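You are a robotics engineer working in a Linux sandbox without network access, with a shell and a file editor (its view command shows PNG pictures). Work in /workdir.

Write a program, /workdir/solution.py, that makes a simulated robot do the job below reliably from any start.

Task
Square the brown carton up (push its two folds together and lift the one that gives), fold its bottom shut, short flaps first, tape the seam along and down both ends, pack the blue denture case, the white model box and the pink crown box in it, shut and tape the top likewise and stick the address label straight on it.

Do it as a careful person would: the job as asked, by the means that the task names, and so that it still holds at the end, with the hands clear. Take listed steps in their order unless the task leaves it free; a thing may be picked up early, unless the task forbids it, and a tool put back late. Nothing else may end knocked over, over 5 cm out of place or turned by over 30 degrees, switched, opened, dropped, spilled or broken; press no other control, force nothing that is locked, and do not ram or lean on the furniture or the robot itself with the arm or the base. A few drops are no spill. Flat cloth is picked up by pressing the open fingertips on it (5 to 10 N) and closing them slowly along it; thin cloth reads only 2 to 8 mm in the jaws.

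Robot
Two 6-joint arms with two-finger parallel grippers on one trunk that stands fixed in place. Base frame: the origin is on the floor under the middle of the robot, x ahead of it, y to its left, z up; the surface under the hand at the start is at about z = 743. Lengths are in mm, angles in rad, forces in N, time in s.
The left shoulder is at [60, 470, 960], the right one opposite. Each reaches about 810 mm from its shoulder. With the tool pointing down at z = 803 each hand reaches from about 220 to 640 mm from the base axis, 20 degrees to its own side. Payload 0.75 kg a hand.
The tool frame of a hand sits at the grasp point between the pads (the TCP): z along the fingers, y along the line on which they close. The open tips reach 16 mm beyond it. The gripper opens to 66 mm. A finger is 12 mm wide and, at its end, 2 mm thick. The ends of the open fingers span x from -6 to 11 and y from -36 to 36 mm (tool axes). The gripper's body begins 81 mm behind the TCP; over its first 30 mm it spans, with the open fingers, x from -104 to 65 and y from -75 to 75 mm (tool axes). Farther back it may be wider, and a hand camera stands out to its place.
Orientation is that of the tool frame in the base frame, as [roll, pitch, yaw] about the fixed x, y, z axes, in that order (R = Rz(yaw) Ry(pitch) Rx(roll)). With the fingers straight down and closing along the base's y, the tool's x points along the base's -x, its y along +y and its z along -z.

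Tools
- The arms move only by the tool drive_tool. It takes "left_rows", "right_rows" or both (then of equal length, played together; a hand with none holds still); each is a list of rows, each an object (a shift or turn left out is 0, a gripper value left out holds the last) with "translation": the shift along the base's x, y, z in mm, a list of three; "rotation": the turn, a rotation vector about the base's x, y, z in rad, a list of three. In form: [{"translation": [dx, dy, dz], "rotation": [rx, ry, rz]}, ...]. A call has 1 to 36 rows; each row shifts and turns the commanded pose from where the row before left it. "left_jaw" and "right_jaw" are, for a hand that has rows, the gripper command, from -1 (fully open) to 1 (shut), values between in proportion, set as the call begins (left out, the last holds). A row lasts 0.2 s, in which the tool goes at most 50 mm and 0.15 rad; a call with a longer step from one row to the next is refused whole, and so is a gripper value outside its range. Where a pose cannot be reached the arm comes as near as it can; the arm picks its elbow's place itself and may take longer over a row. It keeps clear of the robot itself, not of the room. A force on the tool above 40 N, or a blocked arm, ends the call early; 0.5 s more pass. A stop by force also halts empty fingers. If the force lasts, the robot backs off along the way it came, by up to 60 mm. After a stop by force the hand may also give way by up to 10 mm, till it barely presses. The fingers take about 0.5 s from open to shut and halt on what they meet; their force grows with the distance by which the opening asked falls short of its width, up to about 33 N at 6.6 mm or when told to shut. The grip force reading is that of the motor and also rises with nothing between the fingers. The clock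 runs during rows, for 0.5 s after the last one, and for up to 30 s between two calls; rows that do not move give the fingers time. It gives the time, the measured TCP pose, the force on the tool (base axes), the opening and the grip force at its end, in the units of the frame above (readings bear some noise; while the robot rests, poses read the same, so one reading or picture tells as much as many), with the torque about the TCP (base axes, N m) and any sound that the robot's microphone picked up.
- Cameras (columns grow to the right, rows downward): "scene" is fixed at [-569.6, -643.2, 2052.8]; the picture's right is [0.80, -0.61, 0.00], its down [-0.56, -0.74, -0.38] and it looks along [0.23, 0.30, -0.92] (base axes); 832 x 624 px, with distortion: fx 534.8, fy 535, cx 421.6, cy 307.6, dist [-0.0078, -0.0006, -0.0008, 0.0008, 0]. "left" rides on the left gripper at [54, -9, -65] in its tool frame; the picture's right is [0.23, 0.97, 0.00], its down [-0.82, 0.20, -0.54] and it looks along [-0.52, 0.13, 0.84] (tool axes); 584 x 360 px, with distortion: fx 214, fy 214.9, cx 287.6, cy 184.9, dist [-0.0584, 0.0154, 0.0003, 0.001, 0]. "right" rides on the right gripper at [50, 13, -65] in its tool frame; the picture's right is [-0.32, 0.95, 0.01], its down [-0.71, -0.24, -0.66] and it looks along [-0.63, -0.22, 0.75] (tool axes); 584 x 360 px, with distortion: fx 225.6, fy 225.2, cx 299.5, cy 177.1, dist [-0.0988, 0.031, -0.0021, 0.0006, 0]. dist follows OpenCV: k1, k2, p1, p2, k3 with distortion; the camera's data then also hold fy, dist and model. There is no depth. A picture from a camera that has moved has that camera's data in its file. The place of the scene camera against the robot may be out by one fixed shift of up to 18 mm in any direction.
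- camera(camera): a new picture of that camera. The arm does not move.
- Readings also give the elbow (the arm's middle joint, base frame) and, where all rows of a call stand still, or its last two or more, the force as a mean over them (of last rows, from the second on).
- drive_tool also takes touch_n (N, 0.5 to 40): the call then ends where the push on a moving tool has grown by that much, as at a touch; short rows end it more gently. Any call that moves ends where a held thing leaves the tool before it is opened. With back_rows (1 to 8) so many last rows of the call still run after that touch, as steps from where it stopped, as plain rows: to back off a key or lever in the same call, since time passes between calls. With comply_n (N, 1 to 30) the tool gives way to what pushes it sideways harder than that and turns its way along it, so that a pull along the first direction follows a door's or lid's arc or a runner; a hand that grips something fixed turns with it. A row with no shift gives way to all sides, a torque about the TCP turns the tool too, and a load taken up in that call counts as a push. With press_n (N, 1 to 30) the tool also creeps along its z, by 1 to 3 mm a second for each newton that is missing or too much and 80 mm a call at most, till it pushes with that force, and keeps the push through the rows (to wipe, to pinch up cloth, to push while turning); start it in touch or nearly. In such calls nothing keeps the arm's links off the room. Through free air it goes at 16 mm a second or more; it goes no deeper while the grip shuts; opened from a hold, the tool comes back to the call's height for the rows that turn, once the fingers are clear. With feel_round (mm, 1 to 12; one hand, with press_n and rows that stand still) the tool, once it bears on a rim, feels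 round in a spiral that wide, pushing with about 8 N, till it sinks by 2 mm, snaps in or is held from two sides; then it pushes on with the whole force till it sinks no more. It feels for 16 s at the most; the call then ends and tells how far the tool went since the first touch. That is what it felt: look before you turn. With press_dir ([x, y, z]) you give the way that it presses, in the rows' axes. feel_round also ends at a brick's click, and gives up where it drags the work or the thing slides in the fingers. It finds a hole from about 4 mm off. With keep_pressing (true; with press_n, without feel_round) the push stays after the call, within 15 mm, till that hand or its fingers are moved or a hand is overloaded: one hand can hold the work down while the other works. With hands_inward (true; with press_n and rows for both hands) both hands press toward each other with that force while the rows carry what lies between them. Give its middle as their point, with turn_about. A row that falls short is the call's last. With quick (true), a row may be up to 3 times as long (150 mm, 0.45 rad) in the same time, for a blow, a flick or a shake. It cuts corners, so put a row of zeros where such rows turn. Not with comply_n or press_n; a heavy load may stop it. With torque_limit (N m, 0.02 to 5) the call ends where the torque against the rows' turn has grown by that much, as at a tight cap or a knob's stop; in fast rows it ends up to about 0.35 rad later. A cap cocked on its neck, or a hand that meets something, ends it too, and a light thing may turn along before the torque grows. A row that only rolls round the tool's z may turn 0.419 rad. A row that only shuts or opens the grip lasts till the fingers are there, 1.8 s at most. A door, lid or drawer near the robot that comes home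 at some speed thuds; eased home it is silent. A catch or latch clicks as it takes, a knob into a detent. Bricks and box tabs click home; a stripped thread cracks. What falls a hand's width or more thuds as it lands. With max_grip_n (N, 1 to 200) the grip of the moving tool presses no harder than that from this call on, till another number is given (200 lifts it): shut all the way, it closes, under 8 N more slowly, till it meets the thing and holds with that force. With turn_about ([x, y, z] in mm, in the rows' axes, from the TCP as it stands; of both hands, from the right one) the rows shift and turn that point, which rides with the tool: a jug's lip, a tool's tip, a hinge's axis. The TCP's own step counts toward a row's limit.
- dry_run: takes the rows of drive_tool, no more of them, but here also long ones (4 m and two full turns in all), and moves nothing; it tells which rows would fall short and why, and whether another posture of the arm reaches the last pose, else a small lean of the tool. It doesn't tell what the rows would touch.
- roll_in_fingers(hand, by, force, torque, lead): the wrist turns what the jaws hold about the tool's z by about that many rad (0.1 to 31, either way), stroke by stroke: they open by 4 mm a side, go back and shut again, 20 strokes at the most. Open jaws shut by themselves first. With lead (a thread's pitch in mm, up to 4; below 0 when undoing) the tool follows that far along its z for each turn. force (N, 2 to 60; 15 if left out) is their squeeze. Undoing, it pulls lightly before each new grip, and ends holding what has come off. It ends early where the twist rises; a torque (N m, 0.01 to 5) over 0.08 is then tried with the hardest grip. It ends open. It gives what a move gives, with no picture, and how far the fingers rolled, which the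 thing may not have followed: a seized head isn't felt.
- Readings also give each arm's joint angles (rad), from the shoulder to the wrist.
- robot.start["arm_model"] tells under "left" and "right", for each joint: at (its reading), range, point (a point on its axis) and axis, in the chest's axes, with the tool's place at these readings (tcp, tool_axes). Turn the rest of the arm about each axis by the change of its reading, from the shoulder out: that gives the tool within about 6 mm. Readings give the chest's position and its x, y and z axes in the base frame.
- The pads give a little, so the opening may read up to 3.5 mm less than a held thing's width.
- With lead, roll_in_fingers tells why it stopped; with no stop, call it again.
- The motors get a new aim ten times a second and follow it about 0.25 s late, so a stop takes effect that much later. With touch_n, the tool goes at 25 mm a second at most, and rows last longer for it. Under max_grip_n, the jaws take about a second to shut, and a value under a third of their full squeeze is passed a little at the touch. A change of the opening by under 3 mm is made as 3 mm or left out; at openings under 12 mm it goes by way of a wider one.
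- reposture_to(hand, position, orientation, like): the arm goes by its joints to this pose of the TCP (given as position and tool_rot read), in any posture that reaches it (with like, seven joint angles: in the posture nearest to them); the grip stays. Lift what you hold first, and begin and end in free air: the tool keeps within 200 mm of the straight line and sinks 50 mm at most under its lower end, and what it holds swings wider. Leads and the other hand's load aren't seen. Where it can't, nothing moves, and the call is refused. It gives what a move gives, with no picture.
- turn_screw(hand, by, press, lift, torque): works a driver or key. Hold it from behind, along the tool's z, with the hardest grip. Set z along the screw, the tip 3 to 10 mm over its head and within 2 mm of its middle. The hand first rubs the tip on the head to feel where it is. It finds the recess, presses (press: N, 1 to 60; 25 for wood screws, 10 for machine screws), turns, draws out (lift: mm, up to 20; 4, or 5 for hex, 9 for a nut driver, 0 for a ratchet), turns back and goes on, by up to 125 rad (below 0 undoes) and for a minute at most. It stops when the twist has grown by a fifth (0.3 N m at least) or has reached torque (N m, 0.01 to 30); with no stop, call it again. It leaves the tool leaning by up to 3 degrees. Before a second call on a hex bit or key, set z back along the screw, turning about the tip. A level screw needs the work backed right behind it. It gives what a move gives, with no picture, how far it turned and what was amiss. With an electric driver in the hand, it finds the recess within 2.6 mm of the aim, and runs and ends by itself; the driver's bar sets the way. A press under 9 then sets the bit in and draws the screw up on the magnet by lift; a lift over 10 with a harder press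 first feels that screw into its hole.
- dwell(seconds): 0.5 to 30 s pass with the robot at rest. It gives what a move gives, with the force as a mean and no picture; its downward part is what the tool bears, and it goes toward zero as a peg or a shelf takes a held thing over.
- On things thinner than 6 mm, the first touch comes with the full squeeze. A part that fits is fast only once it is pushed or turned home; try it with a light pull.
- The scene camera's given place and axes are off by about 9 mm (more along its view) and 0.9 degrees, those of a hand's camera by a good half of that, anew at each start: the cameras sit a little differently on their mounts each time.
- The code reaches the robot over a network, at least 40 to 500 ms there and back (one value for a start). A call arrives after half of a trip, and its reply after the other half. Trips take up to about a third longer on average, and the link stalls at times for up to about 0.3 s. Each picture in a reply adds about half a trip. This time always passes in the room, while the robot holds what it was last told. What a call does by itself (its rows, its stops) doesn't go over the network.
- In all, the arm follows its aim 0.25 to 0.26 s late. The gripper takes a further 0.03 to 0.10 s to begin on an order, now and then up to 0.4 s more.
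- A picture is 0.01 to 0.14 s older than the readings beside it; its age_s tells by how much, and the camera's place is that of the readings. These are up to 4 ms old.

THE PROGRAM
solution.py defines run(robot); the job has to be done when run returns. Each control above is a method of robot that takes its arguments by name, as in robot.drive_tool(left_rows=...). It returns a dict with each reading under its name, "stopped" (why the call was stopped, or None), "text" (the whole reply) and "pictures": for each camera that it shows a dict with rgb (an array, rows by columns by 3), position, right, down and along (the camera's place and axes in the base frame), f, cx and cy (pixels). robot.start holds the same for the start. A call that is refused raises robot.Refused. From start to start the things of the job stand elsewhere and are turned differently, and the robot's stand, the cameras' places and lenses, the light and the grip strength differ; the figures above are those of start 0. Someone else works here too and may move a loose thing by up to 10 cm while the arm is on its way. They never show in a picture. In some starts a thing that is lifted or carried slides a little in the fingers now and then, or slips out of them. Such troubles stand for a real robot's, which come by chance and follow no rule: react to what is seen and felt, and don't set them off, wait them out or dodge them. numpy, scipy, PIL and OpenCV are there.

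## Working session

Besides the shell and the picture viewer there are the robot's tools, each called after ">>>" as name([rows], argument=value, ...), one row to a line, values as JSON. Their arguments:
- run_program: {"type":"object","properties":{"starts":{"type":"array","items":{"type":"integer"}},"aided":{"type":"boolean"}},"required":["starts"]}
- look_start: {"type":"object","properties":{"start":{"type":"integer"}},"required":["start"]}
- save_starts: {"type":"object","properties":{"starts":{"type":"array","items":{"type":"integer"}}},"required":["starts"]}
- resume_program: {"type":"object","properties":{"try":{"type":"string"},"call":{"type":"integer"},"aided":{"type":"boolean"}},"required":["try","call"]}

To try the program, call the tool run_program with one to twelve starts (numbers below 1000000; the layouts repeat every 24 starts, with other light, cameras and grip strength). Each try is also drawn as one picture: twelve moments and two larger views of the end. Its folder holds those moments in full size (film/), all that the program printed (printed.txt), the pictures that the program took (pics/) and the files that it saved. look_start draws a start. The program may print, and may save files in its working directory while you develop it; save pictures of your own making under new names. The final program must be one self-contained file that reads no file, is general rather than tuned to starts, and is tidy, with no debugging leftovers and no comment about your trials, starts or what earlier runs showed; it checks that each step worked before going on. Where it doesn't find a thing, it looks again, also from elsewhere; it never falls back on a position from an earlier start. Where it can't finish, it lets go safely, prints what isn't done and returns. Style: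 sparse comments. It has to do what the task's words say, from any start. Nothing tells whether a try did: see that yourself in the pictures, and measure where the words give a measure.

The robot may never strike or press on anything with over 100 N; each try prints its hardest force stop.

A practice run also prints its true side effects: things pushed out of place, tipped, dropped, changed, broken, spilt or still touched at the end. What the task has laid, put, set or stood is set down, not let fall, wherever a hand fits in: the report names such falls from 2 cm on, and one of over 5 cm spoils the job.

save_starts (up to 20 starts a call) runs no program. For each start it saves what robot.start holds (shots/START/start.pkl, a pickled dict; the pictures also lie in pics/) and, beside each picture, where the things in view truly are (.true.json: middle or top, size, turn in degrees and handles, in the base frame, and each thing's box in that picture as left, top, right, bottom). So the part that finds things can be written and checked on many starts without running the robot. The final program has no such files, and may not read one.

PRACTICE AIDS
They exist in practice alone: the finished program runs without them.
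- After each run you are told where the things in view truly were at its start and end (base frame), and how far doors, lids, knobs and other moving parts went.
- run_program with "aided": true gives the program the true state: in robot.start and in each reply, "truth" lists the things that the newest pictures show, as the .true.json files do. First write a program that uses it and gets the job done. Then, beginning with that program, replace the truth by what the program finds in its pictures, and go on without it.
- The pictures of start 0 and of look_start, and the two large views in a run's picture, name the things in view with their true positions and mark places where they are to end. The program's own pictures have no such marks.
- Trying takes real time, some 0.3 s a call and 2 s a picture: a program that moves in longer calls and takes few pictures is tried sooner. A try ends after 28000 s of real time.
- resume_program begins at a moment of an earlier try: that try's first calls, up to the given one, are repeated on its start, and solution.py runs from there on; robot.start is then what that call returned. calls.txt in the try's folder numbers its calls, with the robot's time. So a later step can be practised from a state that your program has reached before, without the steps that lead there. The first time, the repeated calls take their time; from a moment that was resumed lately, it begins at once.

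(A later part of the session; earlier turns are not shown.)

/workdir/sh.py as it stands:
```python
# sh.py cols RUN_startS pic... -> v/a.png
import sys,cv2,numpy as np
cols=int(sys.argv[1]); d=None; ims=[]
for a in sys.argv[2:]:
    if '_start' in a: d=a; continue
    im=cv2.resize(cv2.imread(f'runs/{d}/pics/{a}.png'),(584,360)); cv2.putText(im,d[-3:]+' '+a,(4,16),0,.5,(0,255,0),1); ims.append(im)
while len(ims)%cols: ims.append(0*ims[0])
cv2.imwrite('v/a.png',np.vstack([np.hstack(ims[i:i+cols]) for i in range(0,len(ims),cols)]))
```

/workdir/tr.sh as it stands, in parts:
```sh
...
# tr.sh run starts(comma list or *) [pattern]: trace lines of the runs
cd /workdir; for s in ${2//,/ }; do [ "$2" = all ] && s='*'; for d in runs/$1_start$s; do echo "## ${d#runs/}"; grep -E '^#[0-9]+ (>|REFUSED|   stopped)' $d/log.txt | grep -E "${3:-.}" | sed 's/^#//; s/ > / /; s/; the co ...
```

```bash
cd /workdir && for s in 283 284 285 293; do echo $s; ls runs/110_start$s/pics | grep png | sort -n | sed 's/_left.png/l/;s/_right.png/r/' | awk '{n=$0+0; if (n>140) printf "%s ", $0}' | cut -c1-1100; echo; done; cat src/h_square.py src/g_turn.py
```

```text
283
142r 145r 150l 151r 164l 165r 178l 179r 215l 216r 242l 243r 248l 249r 268l 269r 302l 303r 322l 323r 327r 330r 346l 349l 353l 357l 378l 381l 384l 389l 392l 396l 399l 422l 426l 437r 440r 445l 446r 449l 452r 477l 478r 482l 483r 509l 510r 514l 515r 521l 527l 543l 546l 551l 552r 557r 561r 584r 587r 594l 600l 606l 607r 611l 614l 619l 625l 641l 642r 647r 650r 654l 657l 662l 668l 688l 691l 695l 696r 701r 707r 728r 731r 737l 743l 758l 761l 765l 766r 772r 778r 797r 800r 823l 824r 846l 847r 883l 884r 901l 902r 906r 909r 926l 929l 933l 936l 957l 960l 963l 968l 971l 977l 980l 984l 987l 1007l 1011l 1022r 1025r 1029l 1030r 1033l 1036r 1040l 1043l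 1047l 1059r 1063r 1070r 1073r 1099l 1100r 1104l 1105r 

284
141r 145r 148r 153l 154r 167l 168r 191l 192r 205l 206r 241l 242r 271l 272r 276l 277r 296l 298r 334l 335r 353l 354r 358r 361r 376l 379l 384l 387l 410l 413l 416l 421l 424l 430l 433l 440l 443l 449l 452l 456l 459l 481l 485l 497r 500r 504l 505r 509l 512r 539l 540r 544l 545r 570l 571r 575l 576r 580l 581r 588r 594l 595r 598l 601l 606l 612l 628l 631l 635l 636r 641r 647r 666r 669r 674l 675r 682r 688l 689r 692l 695l 700l 706l 725l 728l 732l 733r 739r 745r 765r 768r 774l 780l 801l 804l 808l 809r 814r 820r 853l 854r 857l 860l 864l 865r 871r 875r 905l 906r 909l 912l 916l 917r 923r 930r 958l 959r 962l 965l 969l 970r 977r 980r 1009l 1010r 1013l 1016l 1020l 1021r 1027r 1032r 1063l 1064r 1067l 1070l 1074l 1075r 1082r 1088r 1118l 1119r 1122l 1125l 1129l 1130r 1136r 1140r 1172l 1173r 1176l 1179l 

285
142r 145r 150l 151r 164l 165r 201l 202r 228l 229r 234l 235r 254l 255r 291l 292r 312l 313r 330l 331r 335r 338r 353l 357l 361l 364l 387l 391l 394l 398l 401l 408l 411l 417l 420l 427l 430l 434l 437l 460l 463l 476r 479r 483l 484r 487l 490r 516l 517r 521l 522r 548l 549r 553l 554r 558l 559r 564l 570l 592l 595l 600l 601r 606l 613l 629l 632l 637l 638r 644l 650l 666l 669l 691l 692r 716l 717r 753l 754r 770l 771r 775r 778r 792l 795l 801l 804l 810l 813l 819l 823l 827l 830l 854l 857l 861l 865l 868l 874l 877l 883l 886l 892l 895l 902l 905l 911l 914l 920l 923l 927l 930l 954l 957l 963l 966l 972l 975l 981l 985l 991l 994l 1011r 1014r 1018l 1019r 1022l 1025r 1029l 1033l 1038l 1049r 1052r 1058r 1061r 1084l 1085r 1089l 1090r 

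293
142r 145r 150l 151r 164l 165r 201l 202r 229l 230r 235l 236r 255l 256r 293l 294r 313l 314r 333l 334r 338r 341r 357l 360l 364l 367l 389l 392l 395l 399l 402l 407l 410l 430l 433l 449r 452r 456l 457r 460l 463r 488l 489r 493l 494r 521l 522r 526l 527r 533l 539l 560l 563l 567l 568r 574r 578r 602r 606r 613l 616l 638l 641l 645l 646r 651r 656r 674r 677r 684l 690l 699l 700r 703l 706l 713l 719l 741l 744l 748l 749r 755r 760r 776r 779r 801l 802r 836l 837r 855l 856r 860r 863r 881l 884l 890l 893l 899l 902l 906l 909l 930l 933l 936l 940l 943l 949l 952l 959l 962l 966l 969l 990l 993l 1008r 1011r 1015l 1016r 1019l 1022r 1026l 1029l 1035l 1043r 1046r 1053r 1056r 1078l 1079r 1083l 1084r 

# ---------------------------------------------------------------- squaring

def fold_pose(flat, end, slope=0, slide=0, back=0, lift=0):
    """Fingertips at a fold of the lying carton whose end walls have risen to the slope."""
    if end > 0:
        return flat @ tip_at((30 + slide + back + WIDTH * cosd(slope), 0, lift + max(7.6, 3 + WIDTH * sind(slope))),
                             inward(end, 20), -2)
    tilt, off_table = np.interp(slope, (35, 50, 65, 85), (20, 25, 33, 47)), np.interp(slope, (24, 60), (-0.5, 3.5))
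    return flat @ tip_at((slide - back - 170, 0, lift + 10 * sind(tilt) + off_table), inward(end, tilt), -2)


RISE = (24, 0, 13), (36, 0.12, 9), (50, 0.33, 7), (65, 0.62, 5), (85, 1, 3.5)
SKEW = 16


class Squaring(Turning):
    def squaring_ways(self, flat, slide, risen=0):
        ways = self.both(lambda e: [fold_pose(flat, e, risen, 0, 7 + risen / 6, lift) for lift in (70, 0)]
                         + [fold_pose(flat, e, slope, part * slide) for slope, part, _ in RISE if slope > risen])
        ways[self.right] += [fold_pose(flat, 1, slope, slide) for slope in (110, 135)]
        return ways

    def squaring_margin(self, option):
        (flat, slide), ways = option, self.squaring_ways(*option)
        spring = max(norm(arm.spring(arm.ik(way[1])[0], flat.R[:, 0] * 16)) for arm, way in ways.items())
        margin = min(self.margin(ways, 'carton', 'table', gap=30) + 4, 60 - spring)
        return margin if margin < 4 else min(margin, max(self.lifting_margin(self.carton, flat @ Pose(EX * (slide - 55))) + 4, 4))

    def squaring_cost(self, placed, yaw):
        moved = norm(placed(rim_points(170, 115)) - frame(self.carton.x) @ rim_points(170, 115), axis=-1).mean(1)
        left, right = (distance(arm, placed((x, 0, 0))[:, 0]) for arm, x in zip(self.arms, (-170, 170)))
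        return (moved / 60 + beyond(left, 560, 60) + beyond(right, 410, 40) + ((yaw + 85) / 25) ** 2
                + beyond(-self.table_room(placed(rim_points(185, 85) + 30 * EY)).min(1), 0, 6)
                + beyond(-self.elbow_room(placed(rim_points(170, 115)), 'carton').min(1), -10, 8)
                + beyond(-self.elbow_room(placed(rim_points(215, 25)), 'carton').min(1), -10, 12))

    def slide_flat(self, goal):
        """Draws the flat carton over the table under the fingertips of both hands."""
        start = frame(self.carton.x)
        stages, hands = filled([start, goal], 25, 0.15), {}
        way = lambda hand: [(start @ hand).ahead(-70)] + [stage @ hand for stage in stages]
        for arm in self.arms:
            end = -arm.side
            options = (tip_at((-65 + 85 * end, 0, 10 + 2 * end), inward(end, tilt, swing), 8)
                       for tilt in (20, 30, 40) for swing in (0, 30, 60, -25))
            hands[arm] = choose(options, lambda hand: self.margin({arm: way(hand)}, 'carton', 'table', gap=60), 10)[0]
        self.reach({arm: way(hand) for arm, hand in hands.items()}, 60)
        self.move({arm: (start @ hand).raised(10) for arm, hand in hands.items()})
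        self.settle(*self.arms, within=3)
        self.move({arm: start @ hand for arm, hand in hands.items()}, 4, pushes=self.both(lambda e: -5 * UP), hold=1)
        self.move({arm: [s @ hand for s in stages] for arm, hand in hands.items()}, 8, hold=2,
                  pushes={arm: 2.5 * unit((goal @ hand).p - (start @ hand).p) - 5 * UP for arm, hand in hands.items()})
        self.press(self.both(lambda e: -3 * UP))
        self.lift(70)
        self.put(self.carton, vec(*goal.p, goal.yaw, *self.carton.x[4:]))

    def make_room(self):
        """Brings the flat carton to where both hands can push its folds. Returns how far it may slide as it rises."""
        for attempt in range(4):
            here = frame(self.carton.x)
            (_, slide), margin = choose(((here, s) for s in (120, 80, 40, 15)), self.squaring_margin, 6)
            if margin >= 6 - 3 * attempt or attempt == 3:
                break
            options = ((spot, s) for spot in self.spots(self.squaring_cost, range(-110, -40, 8), 15) for s in (100, 30))
            (goal, _), better = choose(options, self.squaring_margin, 10, 80)
            if better < margin + 3:
                break
            self.slide_flat(goal)
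            self.locate_carton()
        return slide

    def feel_table(self, flat, risen, notch):
        """Sets the fingertips before the folds. Returns, for each end, the flat's frame at the height that was felt."""
        level, back = {-1: flat, 1: flat}, 12 if risen else 7
        low = {self.left: -1} if risen else {self.left: -1, self.right: 1}
        self.move(self.both(lambda e: fold_pose(flat, e, risen, 0, back, 16)))
        self.settle(*self.arms)
        self.move({arm: fold_pose(flat, end, risen, 0, back, -2 - 3 * end) for arm, end in low.items()}, 4,
                  pushes=dict.fromkeys(low, -4 * UP), hold=2)
        for arm, end in low.items():
            level[end] = flat.raised(arm.pose.p[2] - fold_pose(flat, end, risen).p[2] + notch * (end > 0))
        self.move(self.both(lambda e: fold_pose(level[e], e, risen, 0, back)), 4, pushes={self.right: NONE})
        self.settle(self.right, within=0.6)
        return level

    def press_folds(self, folds, along):
        """Presses the folds together, and sets on again if a hand has slid up or down."""
        (left, right), rise = self.arms, 0
        for again in range(4):
            aims = {left: folds[left], right: folds[right].raised(rise)}
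            if again:
                self.move({arm: aim.shifted(-9 * arm.side * along) for arm, aim in aims.items()}, 4, pushes={left: -4 * UP, right: NONE})
            self.move(aims, 2, pushes={left: along - 5 * UP})
            self.bear_down(8, left)
            self.press({left: left.push + 16 * along, right: -15 * along}, 3)
            low = folds[right].p[2] - right.pose.p[2] - 0.4
            trace('fold height', round(low, 1), round(left.lag[2], 1))
            if abs(low) < 1.3 and left.lag[2] > -2.5:
                return
            rise += 0.7 * low

    def unfold(self, notch):
        """Pushes the folds together, lifts the right one and bends the walls past square so that they stay."""
        left, right = self.arms
        risen = 90 - self.carton.x[4] if self.carton.x[4] < 82 else 0
        slide = 0 if risen else self.make_room()
        flat = frame(self.carton.x) @ Pose(EX * WIDTH / 2 * (1 - cosd(risen)))
        self.reach(self.squaring_ways(flat, slide, risen), 30)
        along, level = flat.R[:, 0], self.feel_table(flat, risen, notch)
        folds = lambda *how, **more: self.both(lambda e: fold_pose(level[e], e, *how, **more))
        if risen < 20:
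            self.press_folds(folds(risen, back=-1), along)
            self.move({right: right.goal.raised(20 - risen / 2)}, 5)
        else:
            self.move(folds(risen, back=-1), 2, pushes={left: along - 2 * UP})
        for slope, part, force in (stage for stage in RISE if stage[0] > risen):
            diagonal = flat.R @ vec(LENGTH + WIDTH * cosd(slope), 0, WIDTH * sind(slope))
            push = unit(diagonal) * force
            with contextlib.suppress(Failed):
                self.move(folds(slope, part * slide), 7, pushes={left: push * (1, 1, 0), right: -push})
            apart = norm(right.pose @ (-2, 0, 16) - left.pose @ (-2, 0, 16))
            if self.stopped or abs(apart - norm(diagonal)) > (10 if 30 < slope < 60 else 16):
                trace('unfold failed', slope, round(apart - norm(diagonal), 1))
                self.move({right: folds(slide=part * slide)[right]} if slope < 40 else {}, 7, pushes=self.both(lambda e: NONE))
                sag = WIDTH * max(cosd(40) - cosd(slope), 0)
                self.move({left: left.goal.shifted(-12 * along), right: right.goal.shifted((12 + sag) * along)}, 4 + sag / 8,
                          gaps=self.both(lambda e: 40))
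                return self.lift(90)
        for slope, down, over in ((88, 10, 2), (100, 9, 2.5), (115, 7, 2.5), (138, 4, 4.5), (120, 3, 1.5), (106, 2, 0.5)):
            self.move({right: folds(slope, slide)[right]}, 10, hold=2 * (slope in (88, 138)),
                      pushes={right: flat.R @ ry(-slope) @ vec(-down, 0, over)})
            if slope == 88:
                self.move({left: folds(85, slide, 15, 8)[left]}, 5, pushes={left: NONE}, gaps={left: 40})
                self.move({left: [folds(85, slide, 50, 140)[left], folds(85, slide, 230, 190)[left]]})
        self.move({right: [right.goal.ahead(-15), right.goal.ahead(-70)]}, 10, pushes={right: NONE})
        self.put(self.carton, vec(*flat @ (slide - 60, 0, 0), flat.yaw, 8, 0, 0, 0, 0))

    def square(self):
        self.locate_carton()
        for notch in (3.6, 2.8, 4.4, 3.6, 2, 5.4, 2.8, 4.4):
            self.attempt(lambda: self.unfold(notch))
            self.locate_carton()
            if self.carton.x[4] < SKEW:
                return
        raise Failed('the folds do not give')

# ---------------------------------------------------------------- turning and sliding the carton

def inward(end, tilt, swing=0):
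    """A tool that comes from one end of the carton and, if swung, from the robot's side."""
    return pointing(tilt, 90 + end * (90 - swing))


def clamp_pose(middle, end, grip, out=0, steeper=0):
    """Both fingertips against an end wall. They bear a load only if they meet it nearly head-on."""
    y, z, roll, tilt = grip
    return middle @ tip_at((end * (105 + out), y, z), rx(roll) @ inward(end, 90 - tilt - steeper), 3)


def clamping_way(stages, end, grip):
    return ([clamp_pose(stages[0], end, grip, 22, 16).raised(60), clamp_pose(stages[0], end, grip, 13, 4)]
            + [clamp_pose(stage, end, grip) for stage in stages]
            + [clamp_pose(stages[-1], end, grip, 15, 6), clamp_pose(stages[-1], end, grip, 32, 18).raised(90)])


def turning_grips(carton):
    place = (-44, 22) if not carton.lying else (-26, 43) if carton.lower else (-12, 44)
    return [(*place, roll, 12) for roll in ((74, 66, 82, 58, 90, 48) if carton.lying and carton.lower else (45, 60, 33))]


CLAMP = 36
YAWS = range(-94, -60, 6)


class Turning(Bench):
    def room_cost(self, placed, yaw, border, flaps=0):
        outline = placed(rim_points(104, 74 + flaps / 2) - EY * flaps / 2)
        return (((yaw + 79) / 15) ** 2 + beyond(-self.table_room(placed(rim_points(104, 74))).min(1), -border, 8)
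                + beyond(-self.elbow_room(outline, 'carton').min(1), -45, 12))

    def turning_spots(self, **room):
        return self.spots(lambda placed, yaw: self.room_cost(placed, yaw, 10, **room)
                          + beyond(distance(self.left, placed(NONE)[:, 0]), 640, 60)
                          + beyond(distance(self.right, placed(NONE)[:, 0]), 490, 35), YAWS)

    def work_spots(self):
        """Spots around the one at which the two arms have the most play for folding and taping."""
        return self.spots(lambda placed, yaw: self.room_cost(placed, yaw, 24) + ((yaw + 84) / 5) ** 2
                          + ((distance(self.left, placed(NONE)[:, 0]) - 678) / 22) ** 2
                          + ((distance(self.right, placed(NONE)[:, 0]) - 475) / 25) ** 2, range(-95, -74, 4))

    def standing_room(self, *spots):
        outlines = np.array([spot @ rim_points(104, 74) for spot in spots])
        return min(self.elbow_room(outlines, 'carton').min(), self.table_room(outlines).min() + 25)

    def landing_room(self, spot, swing):
        """The room behind a carton that comes down aslant, with its foot swung out that far."""
        return self.elbow_room(spot @ (rim_points(104, 74) + swing * EY), 'carton').min()

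    def clamping_ways(self, stages, grips):
        found = self.both(lambda e: choose((clamping_way(stages, e, grip) for grip in grips),
                                           lambda way: self.margin({self.arms[e > 0]: way}, 'carton', gap=CLAMP)))
        return {arm: way for arm, (way, _) in found.items()}, min(margin for _, margin in found.values())

    def lifting_margin(self, carton, spot):
        middle = spot.raised(carton.middle(np.zeros(5)).p[2])
        return self.clamping_ways([middle, middle.raised(55)], turning_grips(carton))[1]

    def plan_turn(self, carton, spot):
        grips = turning_grips(carton)
        near, far = HEIGHT / 2 + FLAP * (carton.flaps[NEAR] < 45), HEIGHT / 2 + FLAP * (not carton.lower)
        bulk = span((0, -74, -far - 1), (0, 74, near + 1)).corners @ rx(90 * carton.lying).T
        start = frame(carton.x) @ Pose(EX * sind(carton.x[4]) * grips[0][carton.lying])
        stages = [start.raised(carton.middle(carton.x).p[2] - self.floor)]
        for t, lift in [(0, 12), (0, 55)] + [(t, 55) for t in np.linspace(0, 1, 7)[1:]] + [(1, 12), (1, 0)]:
            stage = start.toward(spot, t) @ Pose(R=rx(-90 * t))
            stages.append(stage.raised(lift - (bulk @ stage.R[2]).min()))
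        ways, margin = self.clamping_ways(stages, grips)
        swing = carton.lying * (22 if carton.lower else 42)
        return ways, min(margin, 2 * self.standing_room(spot) - 20, self.landing_room(spot, swing))

    def plan_slide(self, spot):
        top = WIDTH if self.carton.lying else self.carton.rim.p[2] - self.floor
        start = frame(self.carton.x) @ Pose(EX * sind(self.carton.x[4]) * 50 * self.carton.lying)
        stages = [start.toward(spot, t) for t in np.linspace(0, 1, 10)] + [spot]
        ways, margin = self.clamping_ways(stages, [(0, top - 21, 0, tilt) for tilt in (12, 22, 33, 48)])
        return ways, min(margin, self.standing_room(*stages) - min(self.standing_room(start) - 5, 3))

    def clamp(self, ways, gap):
        self.reach(ways, gap)
        self.move({arm: way[1] for arm, way in ways.items()})
        self.settle(*self.arms, within=2)
        self.move({arm: way[2] for arm, way in ways.items()}, 5)
        for first, last in ((2, 2), (3, 5), (6, 8), (9, 11), (12, 12)):
            squeeze = 6.5 * unit(ways[self.right][last].p - ways[self.left][last].p)
            self.move({arm: way[first:last + 1] for arm, way in ways.items()}, 6 if first == last else 15, hold=2 * (first == last),
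                      pushes=self.both(lambda e: -e * squeeze))
        self.press(self.both(lambda e: NONE))
        self.move({arm: way[13:] for arm, way in ways.items()}, 15)

    def turn_over(self, spots, later, gap):
        """Takes the carton between both hands and gives it a quarter turn away from the robot. Tells whether it turned."""
        spot, _ = choose(spots, (lambda s: 2 * self.standing_room(s) - 20, lambda s: mendable(later(s)),
                                 lambda s: self.plan_turn(self.carton, s)[1]), least=3)
        trace('turn to', spot.p[:2], round(spot.yaw), round(_))
        outcomes = self.carton.turned(spot), self.carton
        self.attempt(lambda: self.clamp(self.plan_turn(self.carton, spot)[0], gap))
        self.things['carton'] += outcomes[0].blocks(outcomes[0].x)
        views = self.look(outcomes[0].middle(outcomes[0].x).p, self.arms, 370)
        self.carton, _ = choose(outcomes, lambda carton: carton.find(views, None, self.floor)[1], 0.5)
        self.locate_carton()
        return self.carton is outcomes[0]

    def slide_for(self, spots, margin, levels):
        """Slides the carton to a better spot while its margin for the next step is too small."""
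        for enough in levels:
            here = margin(frame(self.carton.x))
            if here >= enough:
                return
            spot, better = choose(spots(), (margin, lambda s: 4 * self.plan_slide(s)[1]), 18, least=3)
            trace('turn to', 'slide', spot.p[:2], round(spot.yaw), round(here), round(better))
            if better < here + 3:
                return
            if self.attempt(lambda: self.clamp(self.plan_slide(spot)[0], 56)):
                self.put(self.carton, changed(self.carton.x, range(4), (*spot.p, spot.yaw)))
            self.locate_carton()
```

```bash
cd /workdir && export OMP_NUM_THREADS=1 && python3 sh.py 3 110_start293 684_left 690_left 703_left 706_left 713_left 719_left 110_start284 167_left 191_left 192_right; cat src/f_bench.py
```

```text
# ---------------------------------------------------------------- the bench

SURVEY = ((330, 400, 1040, 0, 0, 0), (280, 390, 1000, 30, -35, 0), (400, 330, 950, 38, -30, 0), (300, 260, 1000, 10, 0, -50),
          (290, 130, 1060, 5, -10, 0), (230, -30, 1000, 35, -35, 0), (330, 20, 1020, 20, -50, -25), (430, -110, 960, 48, -45, 0),
          (430, -30, 1110, 45, -50, -20), (420, 130, 1050, 15, -85, 0), (570, 200, 1110, 35, -55, 20), (450, 330, 1190, 25, -35, 0),
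          (440, 300, 1060, 25, -85, 30), (480, 280, 1180, 60, -50, 175), (400, 180, 1040, 50, -90, 170), (480, -40, 1000, 55, -35, 170),
          (350, 20, 1060, 45, -25, 150), (340, 260, 1050, 45, -10, 160))
AREA = (130, -720), (820, 470)
SURE = 0.4


def distance(arm, points):
    return norm((points - arm.shoulder)[..., :2], axis=-1)


def beyond(value, limit, scale):
    return (np.maximum(value - limit, 0) / scale) ** 2


def choose(options, margins, enough=8, most=60, least=-np.inf):
    """The first option with enough margin, or else the best one. Of several margins the smallest counts.
    The search goes on for longer while no option has the least margin."""
    best = None, -np.inf
    for count, option in enumerate(options, 1):
        value = np.inf
        if all((value := min(value, margin(option))) > best[1] for margin in np.atleast_1d(margins)):
            best = option, value
        if best[1] >= enough or count >= most * (5 if best[1] < least else 1):
            break
    return best


def mendable(margin):
    """A shortfall counts for little if it can still be made good."""
    return max(margin, margin / 20)


def straight_edge(depth, inside):
    """The depth at which the points change most sharply from outside to inside, and how many of them do."""
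    counts, edges = np.histogram(depth, np.arange(-500, 501, 5), weights=inside - 0.5)
    steps = np.convolve(counts, np.repeat((1, -1), 3), 'valid')
    return edges[steps.argmax() + 3], steps.max()


class Bench(Rig):
    """Knows where the things are and where there is room for them."""

    def __init__(self, robot):
        super().__init__(robot)
        self.carton, self.gun, self.label = Carton(), Gun(), Label()
        self.boxes = [Box('blue denture case', (83, 57, 38), 8, 'blue', 'white', (0.625, 0.425, 0)),
                      Box('white model box', (78, 54, 46), 0, 'white', 'green', (1, 0.3, 0.35)),
                      Box('pink crown box', (45, 37, 25), 4.5, 'pink', 'white', (0.74, 0.415, 0))]
        self.floor, self.space, self.gun_home = BENCH, None, None
        self.things['table'] = [span((0, -1000, 0), (1000, 1000, BENCH + 160)), span((570, -1000, 0), (1000, 1000, BENCH + 290))]

    def both(self, way):
        """The values of way for the carton's left end (-1) and its right end (1), by arm."""
        return {self.left: way(-1), self.right: way(1)}

    def pictures(self, *arms):
        self.note(self.robot.dwell(seconds=0.5), [])
        return [View(self, arm, self.robot.camera(camera=arm.name)['pictures'][arm.name]) for arm in arms]

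    def station(self, arm, x=300, y=480, z=1060, tilt=0, bearing=0, roll=0):
        self.reach({arm: [Pose((x, y * arm.side, z), pointing(tilt, bearing * arm.side, roll * arm.side))]})

    def tour(self, shift):
        views = []
        for arm in self.arms:
            self.station(self.other(arm))
            for station in SURVEY:
                self.station(arm, *station + shift * vec(20, -40, 15, 0, 10, 15))
                views += self.pictures(arm)
        return views

    def survey(self):
        things = [self.carton, self.gun, self.label] + self.boxes
        views = [View(self, arm, self.robot.start['pictures'][arm.name]) for arm in self.arms]
        for attempt in range(2):
            views += self.tour(attempt)
            for gate in (0.2, 0.012):
                cloud = calibrate(self.arms, views, gate)
            for arm in self.arms:
                balance(arm, views)
            for thing in things:
                if self.accept(thing, *thing.find(views[-2 * len(SURVEY):], AREA, self.floor)) and thing is self.carton:
                    self.floor = thing.x[2]
            missing = [thing.name for thing in things if thing.x is None]
            if not missing:
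                break
        else:
            raise Failed('not found: ' + ', '.join(missing))
        self.gun_home = self.gun.x
        self.things['feeder'] = [self.label.feeder]
        for box in self.boxes:
            box.decoy = Block(frame(self.label.x), (140, 110, 160))  # the label looks like a box that shows a blank face
        self.things['table'] = [span((0, -1000, 0), (1000, 1000, self.floor))]
        self.map_clutter(cloud)
        self.map_table(views)

    def accept(self, thing, x, score):
        if score > SURE:
            self.put(thing, x)
        return score > SURE

    def put(self, thing, x):
        thing.x, self.things[thing.name] = x, thing.blocks(x)

    def map_clutter(self, points):
        """Keeps the points that belong to no known thing. The higher one is, the more neighbours it needs to be believed."""
        height, balls = points[:, 2] - self.floor, np.insert(points, 3, 20, 1)
        known = self.around('clutter') + [Block(frame(self.carton.x), (LENGTH + WIDTH, HEIGHT + 2 * FLAP, 600))]
        believed = (height < 290) & ((cdist(points, points) < 45).sum(1) > height / 60)
        self.things['clutter'] = [balls[believed & (clearance(balls[:, None], known) > 0)]]

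    def map_table(self, views):
        points, bare, seen = grid(*AREA, 5, self.floor), 0, 0
        border = frame(self.carton.x) @ rim_points(195, 140)
        for view in views:
            tones, inside = view.pick(view.tone, border)
            if inside.mean() > 0.4:
                tone, inside_all = view.pick(cv2.blur(view.tone, (3, 3)), points)
                bare += inside_all & (norm((tone - np.median(tones[inside], axis=0)) / (0.4, 0.14, 0.14), axis=-1) < 1)
                seen += inside_all
        covers = [block for thing in self.boxes + [self.carton, self.gun] for block in self.things[thing.name]]
        bare, covered = bare > 0.35 * seen, np.min([block.distance(points) for block in covers], axis=0) < 12
        free = ndimage.binary_opening(ndimage.binary_closing(bare | covered, iterations=2), iterations=2)
        yaw = max(range(-30, 31), key=lambda a: straight_edge(points[~covered] @ rz(a)[:, 0], bare[~covered])[1])
        for depth in (points @ rz(yaw)[:, 0], points @ -rz(yaw)[:, 1]):
            free &= depth > straight_edge(depth[~covered], bare[~covered])[0]
        self.space = 5 * (ndimage.distance_transform_edt(free) - ndimage.distance_transform_edt(~free))

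    def elbow_room(self, points, *but):
        """How far points on the table lie from the things on it."""
        balls = np.concatenate([points + 15 * UP, np.zeros(points.shape[:-1] + (1,))], -1)
        return clearance(balls[..., None, :], self.around('table', 'clutter', *but))

    def table_room(self, points):
        column, row = np.moveaxis((points[..., :2] - AREA[0]) / 5, -1, 0)
        return ndimage.map_coordinates(self.space, [row, column], order=1, cval=-99)

    def spots(self, cost, yaws, cell=20):
        """Frames on the table, the cheapest first. The cost gets a function that places points in all frames."""
        cells = grid((240, -320), (640, 300), cell, self.floor).reshape(-1, 1, 3)
        costs = np.array([cost(lambda points: cells + np.reshape(points, (-1, 3)) @ rz(yaw).T, yaw) for yaw in yaws])
        for k, i in zip(*np.unravel_index(np.argsort(costs, axis=None), costs.shape)):
            yield Pose(cells[i, 0], rz(yaws[k]))

    def margin(self, ways, *but, gap=None):
        return min(arm.plan(poses, self.around(*but), gap)[0] for arm, poses in ways.items())

    def look(self, target, arms, away, attempt=0, slopes=(58, 48, 38)):
        arms = [arm for arm in arms if distance(arm, target) < 850] or arms[:1]
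        for arm in sorted(arms, key=lambda arm: arm.side * arm.pose.p[1]):
            others = self.obstacles(arm)
            bearing = heading(target - arm.shoulder) + arm.side * (0, 35, -30)[attempt % 3]
            options = (looking(arm, target, bearing + arm.side * b, slope, away + more)
                       for more in (0, 50, 100, 170) for b in (0, 25, -25) for slope in slopes)
            self.reach({arm: [choose(options, lambda pose: arm.plan([pose], others, OPEN)[0], 20)[0]]}, OPEN)
        return self.pictures(*arms)

    def locate(self, thing, arms=None, height=0, away=300, reach=150):
        """Looks at a thing anew, from further sides until it is found."""
        views, place = [], thing.x[:3]
        arms = arms or [min(self.free_arms(), key=lambda arm: distance(arm, place) + norm(arm.pose.p - place))]
        for attempt in range(3):
            views += self.look(place + UP * height, arms, away + 30 * attempt, attempt)
            if len(views) > 1 and self.accept(thing, *thing.find(views, (thing.x - reach, thing.x + reach), self.floor)):
                return views
        raise Failed(f'the {thing.name} is not to be seen')

    def search(self, thing):
        """Looks for a thing near its last place and then all over the table."""
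        with contextlib.suppress(Failed):
            return self.locate(thing)
        thing.tumbled = True
        self.things.pop(thing.name, None)
        views = [view for arm in self.free_arms() for y in (0, 350) for attempt in range(2)
                 for view in self.look(vec(450, y * arm.side, self.floor), [arm], 430, attempt)]
        self.put(thing, thing.find(views, AREA, self.floor)[0])
        return self.locate(thing)

    def confirm(self, thing, arm):
        """Makes sure from close by that a thing has not been moved."""
        outline = Outline(thing.blocks, thing.x, self.pictures(arm), step=4)
        guesses = [thing.x] + outline.sweep(thing.x, 9, range(-4, 5, 2), 1.5)
        x, share = max((outline.refine(x, (2, 2, 1, 2), (4, 3, 2, 1.5, 1)) for x in guesses), key=lambda f: f[1])
        if not self.accept(thing, x, share - 0.13):
            raise Failed(f'the {thing.name} is not where it was')

    def attempt(self, step):
        """Tells whether the step got through, and takes the hands back if not."""
        try:
            step()
        except Failed as trouble:
            trace('trouble', trouble, [f.name for f in traceback.extract_tb(trouble.__traceback__)[1:]])
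            print(f'Setback: {trouble}.')
            with contextlib.suppress(Failed):
                self.back_off()
            return False
        return True

    def locate_carton(self):
        return self.locate(self.carton, self.free_arms(), self.carton.middle(self.carton.x).p[2] - self.floor, 370, 300)
```

View /workdir/v/a.png

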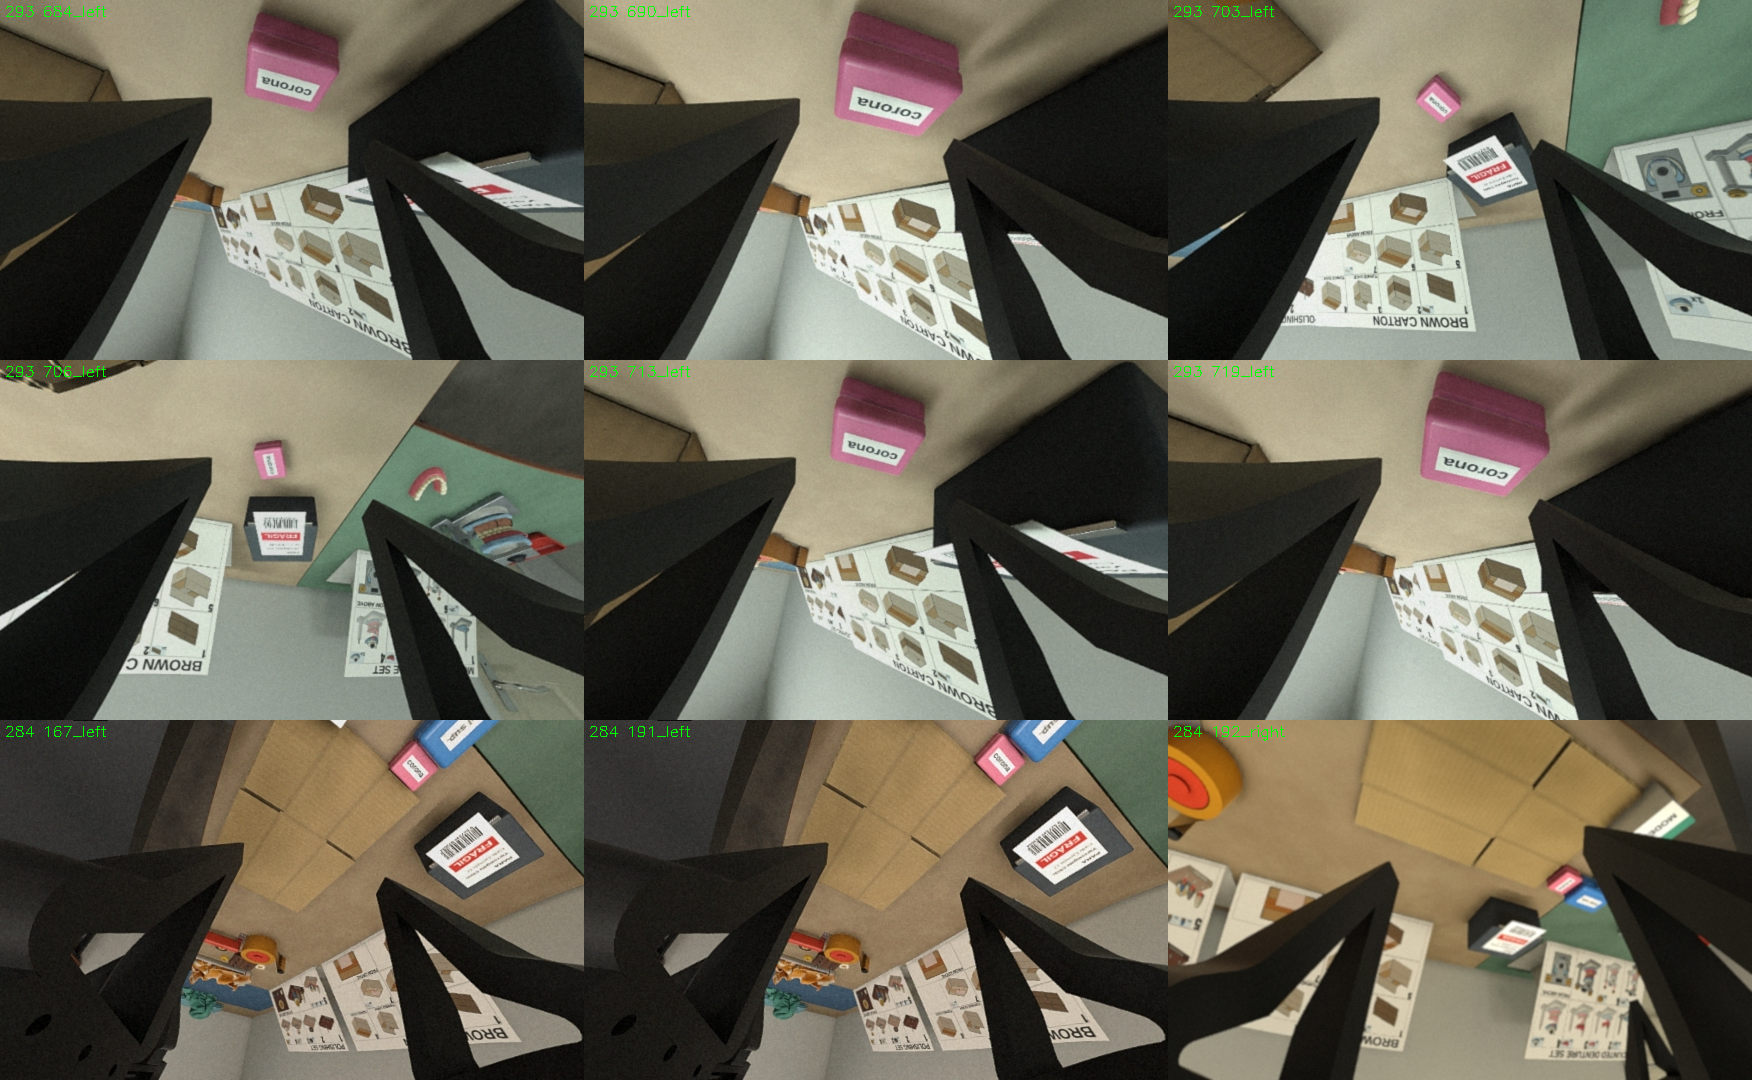

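```bash
cd /workdir && for f in runs/09[0-9]_start*/printed.txt runs/1[0-9][0-9]_start*/printed.txt; do d=$(dirname $f); n=$(basename $d); if grep -q -E "Stopped|force on the tool|held up|FAILED" $f; then echo "$n: $(grep -E 'Stopped|force on the tool|held up|FAILED' $f | sed 's/(the readings.*//;s/Setback: //;s/Not done.*//' | cut -c1-110 | uniq -c | tr -s ' ' | tr '\n' '|' | cut -c1-330)"; fi; done
```

```text
090_start101:  1 stopped in row 3 (left hand): the force on the tool passed its limit at 52 N |
090_start103:  1 Stopped: the carton does not turn over. |
090_start107:  1 Stopped: the carton is not to be seen. |
090_start108:  1 stopped in row 2 (right hand): the force on the tool passed its limit at 44 N |
090_start111:  7 stopped in row 4 (left hand): the force on the tool passed its limit at 40 N | 1 Stopped: the folds do not give. |
092_start101:  1 174 FAILED square the carton is not to be seen ['square:1556', 'locate_carton:1309', 'locate:1275']|
092_start111:  1 174 FAILED square the carton is not to be seen ['square:1556', 'locate_carton:1309', 'locate:1275']|
092_start113:  1 175 FAILED square the carton is not to be seen ['square:1556', 'locate_carton:1309', 'locate:1275']|
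092_start115:  1 186 FAILED square the carton is not to be seen ['square:1556', 'locate_carton:1309', 'locate:1275']|
092_start119:  1 176 FAILED square the carton is not to be seen ['square:1556', 'locate_carton:1309', 'locate:1275']|
095_start213:  1 stopped in row 5 (right hand): the force on the tool passed its limit at 51 N |
095_start214:  1 the right arm was held up on its way.|
095_start220:  1 Stopped: the tape does not cover the seam. |
096_start224:  1 Stopped: the carton does not turn over. |
096_start226:  1 Stopped: the carton is not to be seen. |
096_start229:  1 Stopped: the boxes do not get into the carton. |
097_start224:  1 736 FAILED fold_flaps the carton is not to be seen ['fold_flaps:1710', 'locate_carton:1325', 'locate:1291']|
099_start250:  1 stopped in row 1 (right hand): the force on the tool passed its limit at 40 N | 1 814 FAILED fold_flaps the carton is not to be seen ['fold_flaps:1713', 'locate_carton:1325', 'locate:1291']|
103_start265:  1 980 FAILED tape the tape does not cover the seam ['tape:2020']|
103_start266:  1 stopped in row 3 (right hand): the force on the tool passed its limit at 40 N | 1 stopped in row 8 (right hand): the force on the tool passed its limit at 40 N | 1 2053 FAILED tape the tape does not cover the seam ['tape:2020']|
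104_start266:  1 500 FAILED find_gun the tape gun does not lie flat|
105_start266:  1 566 FAILED take_gun the tape gun is not to be seen|
110_start284:  1 stopped in row 5 (left hand): the force on the tool passed its limit at 40 N | 7 the white model box is held up on its way down.| 1 Stopped: the boxes do not get into the carton. |
110_start293:  1 stopped in row 3 (left hand): the force on the tool passed its limit at 48 N |
```

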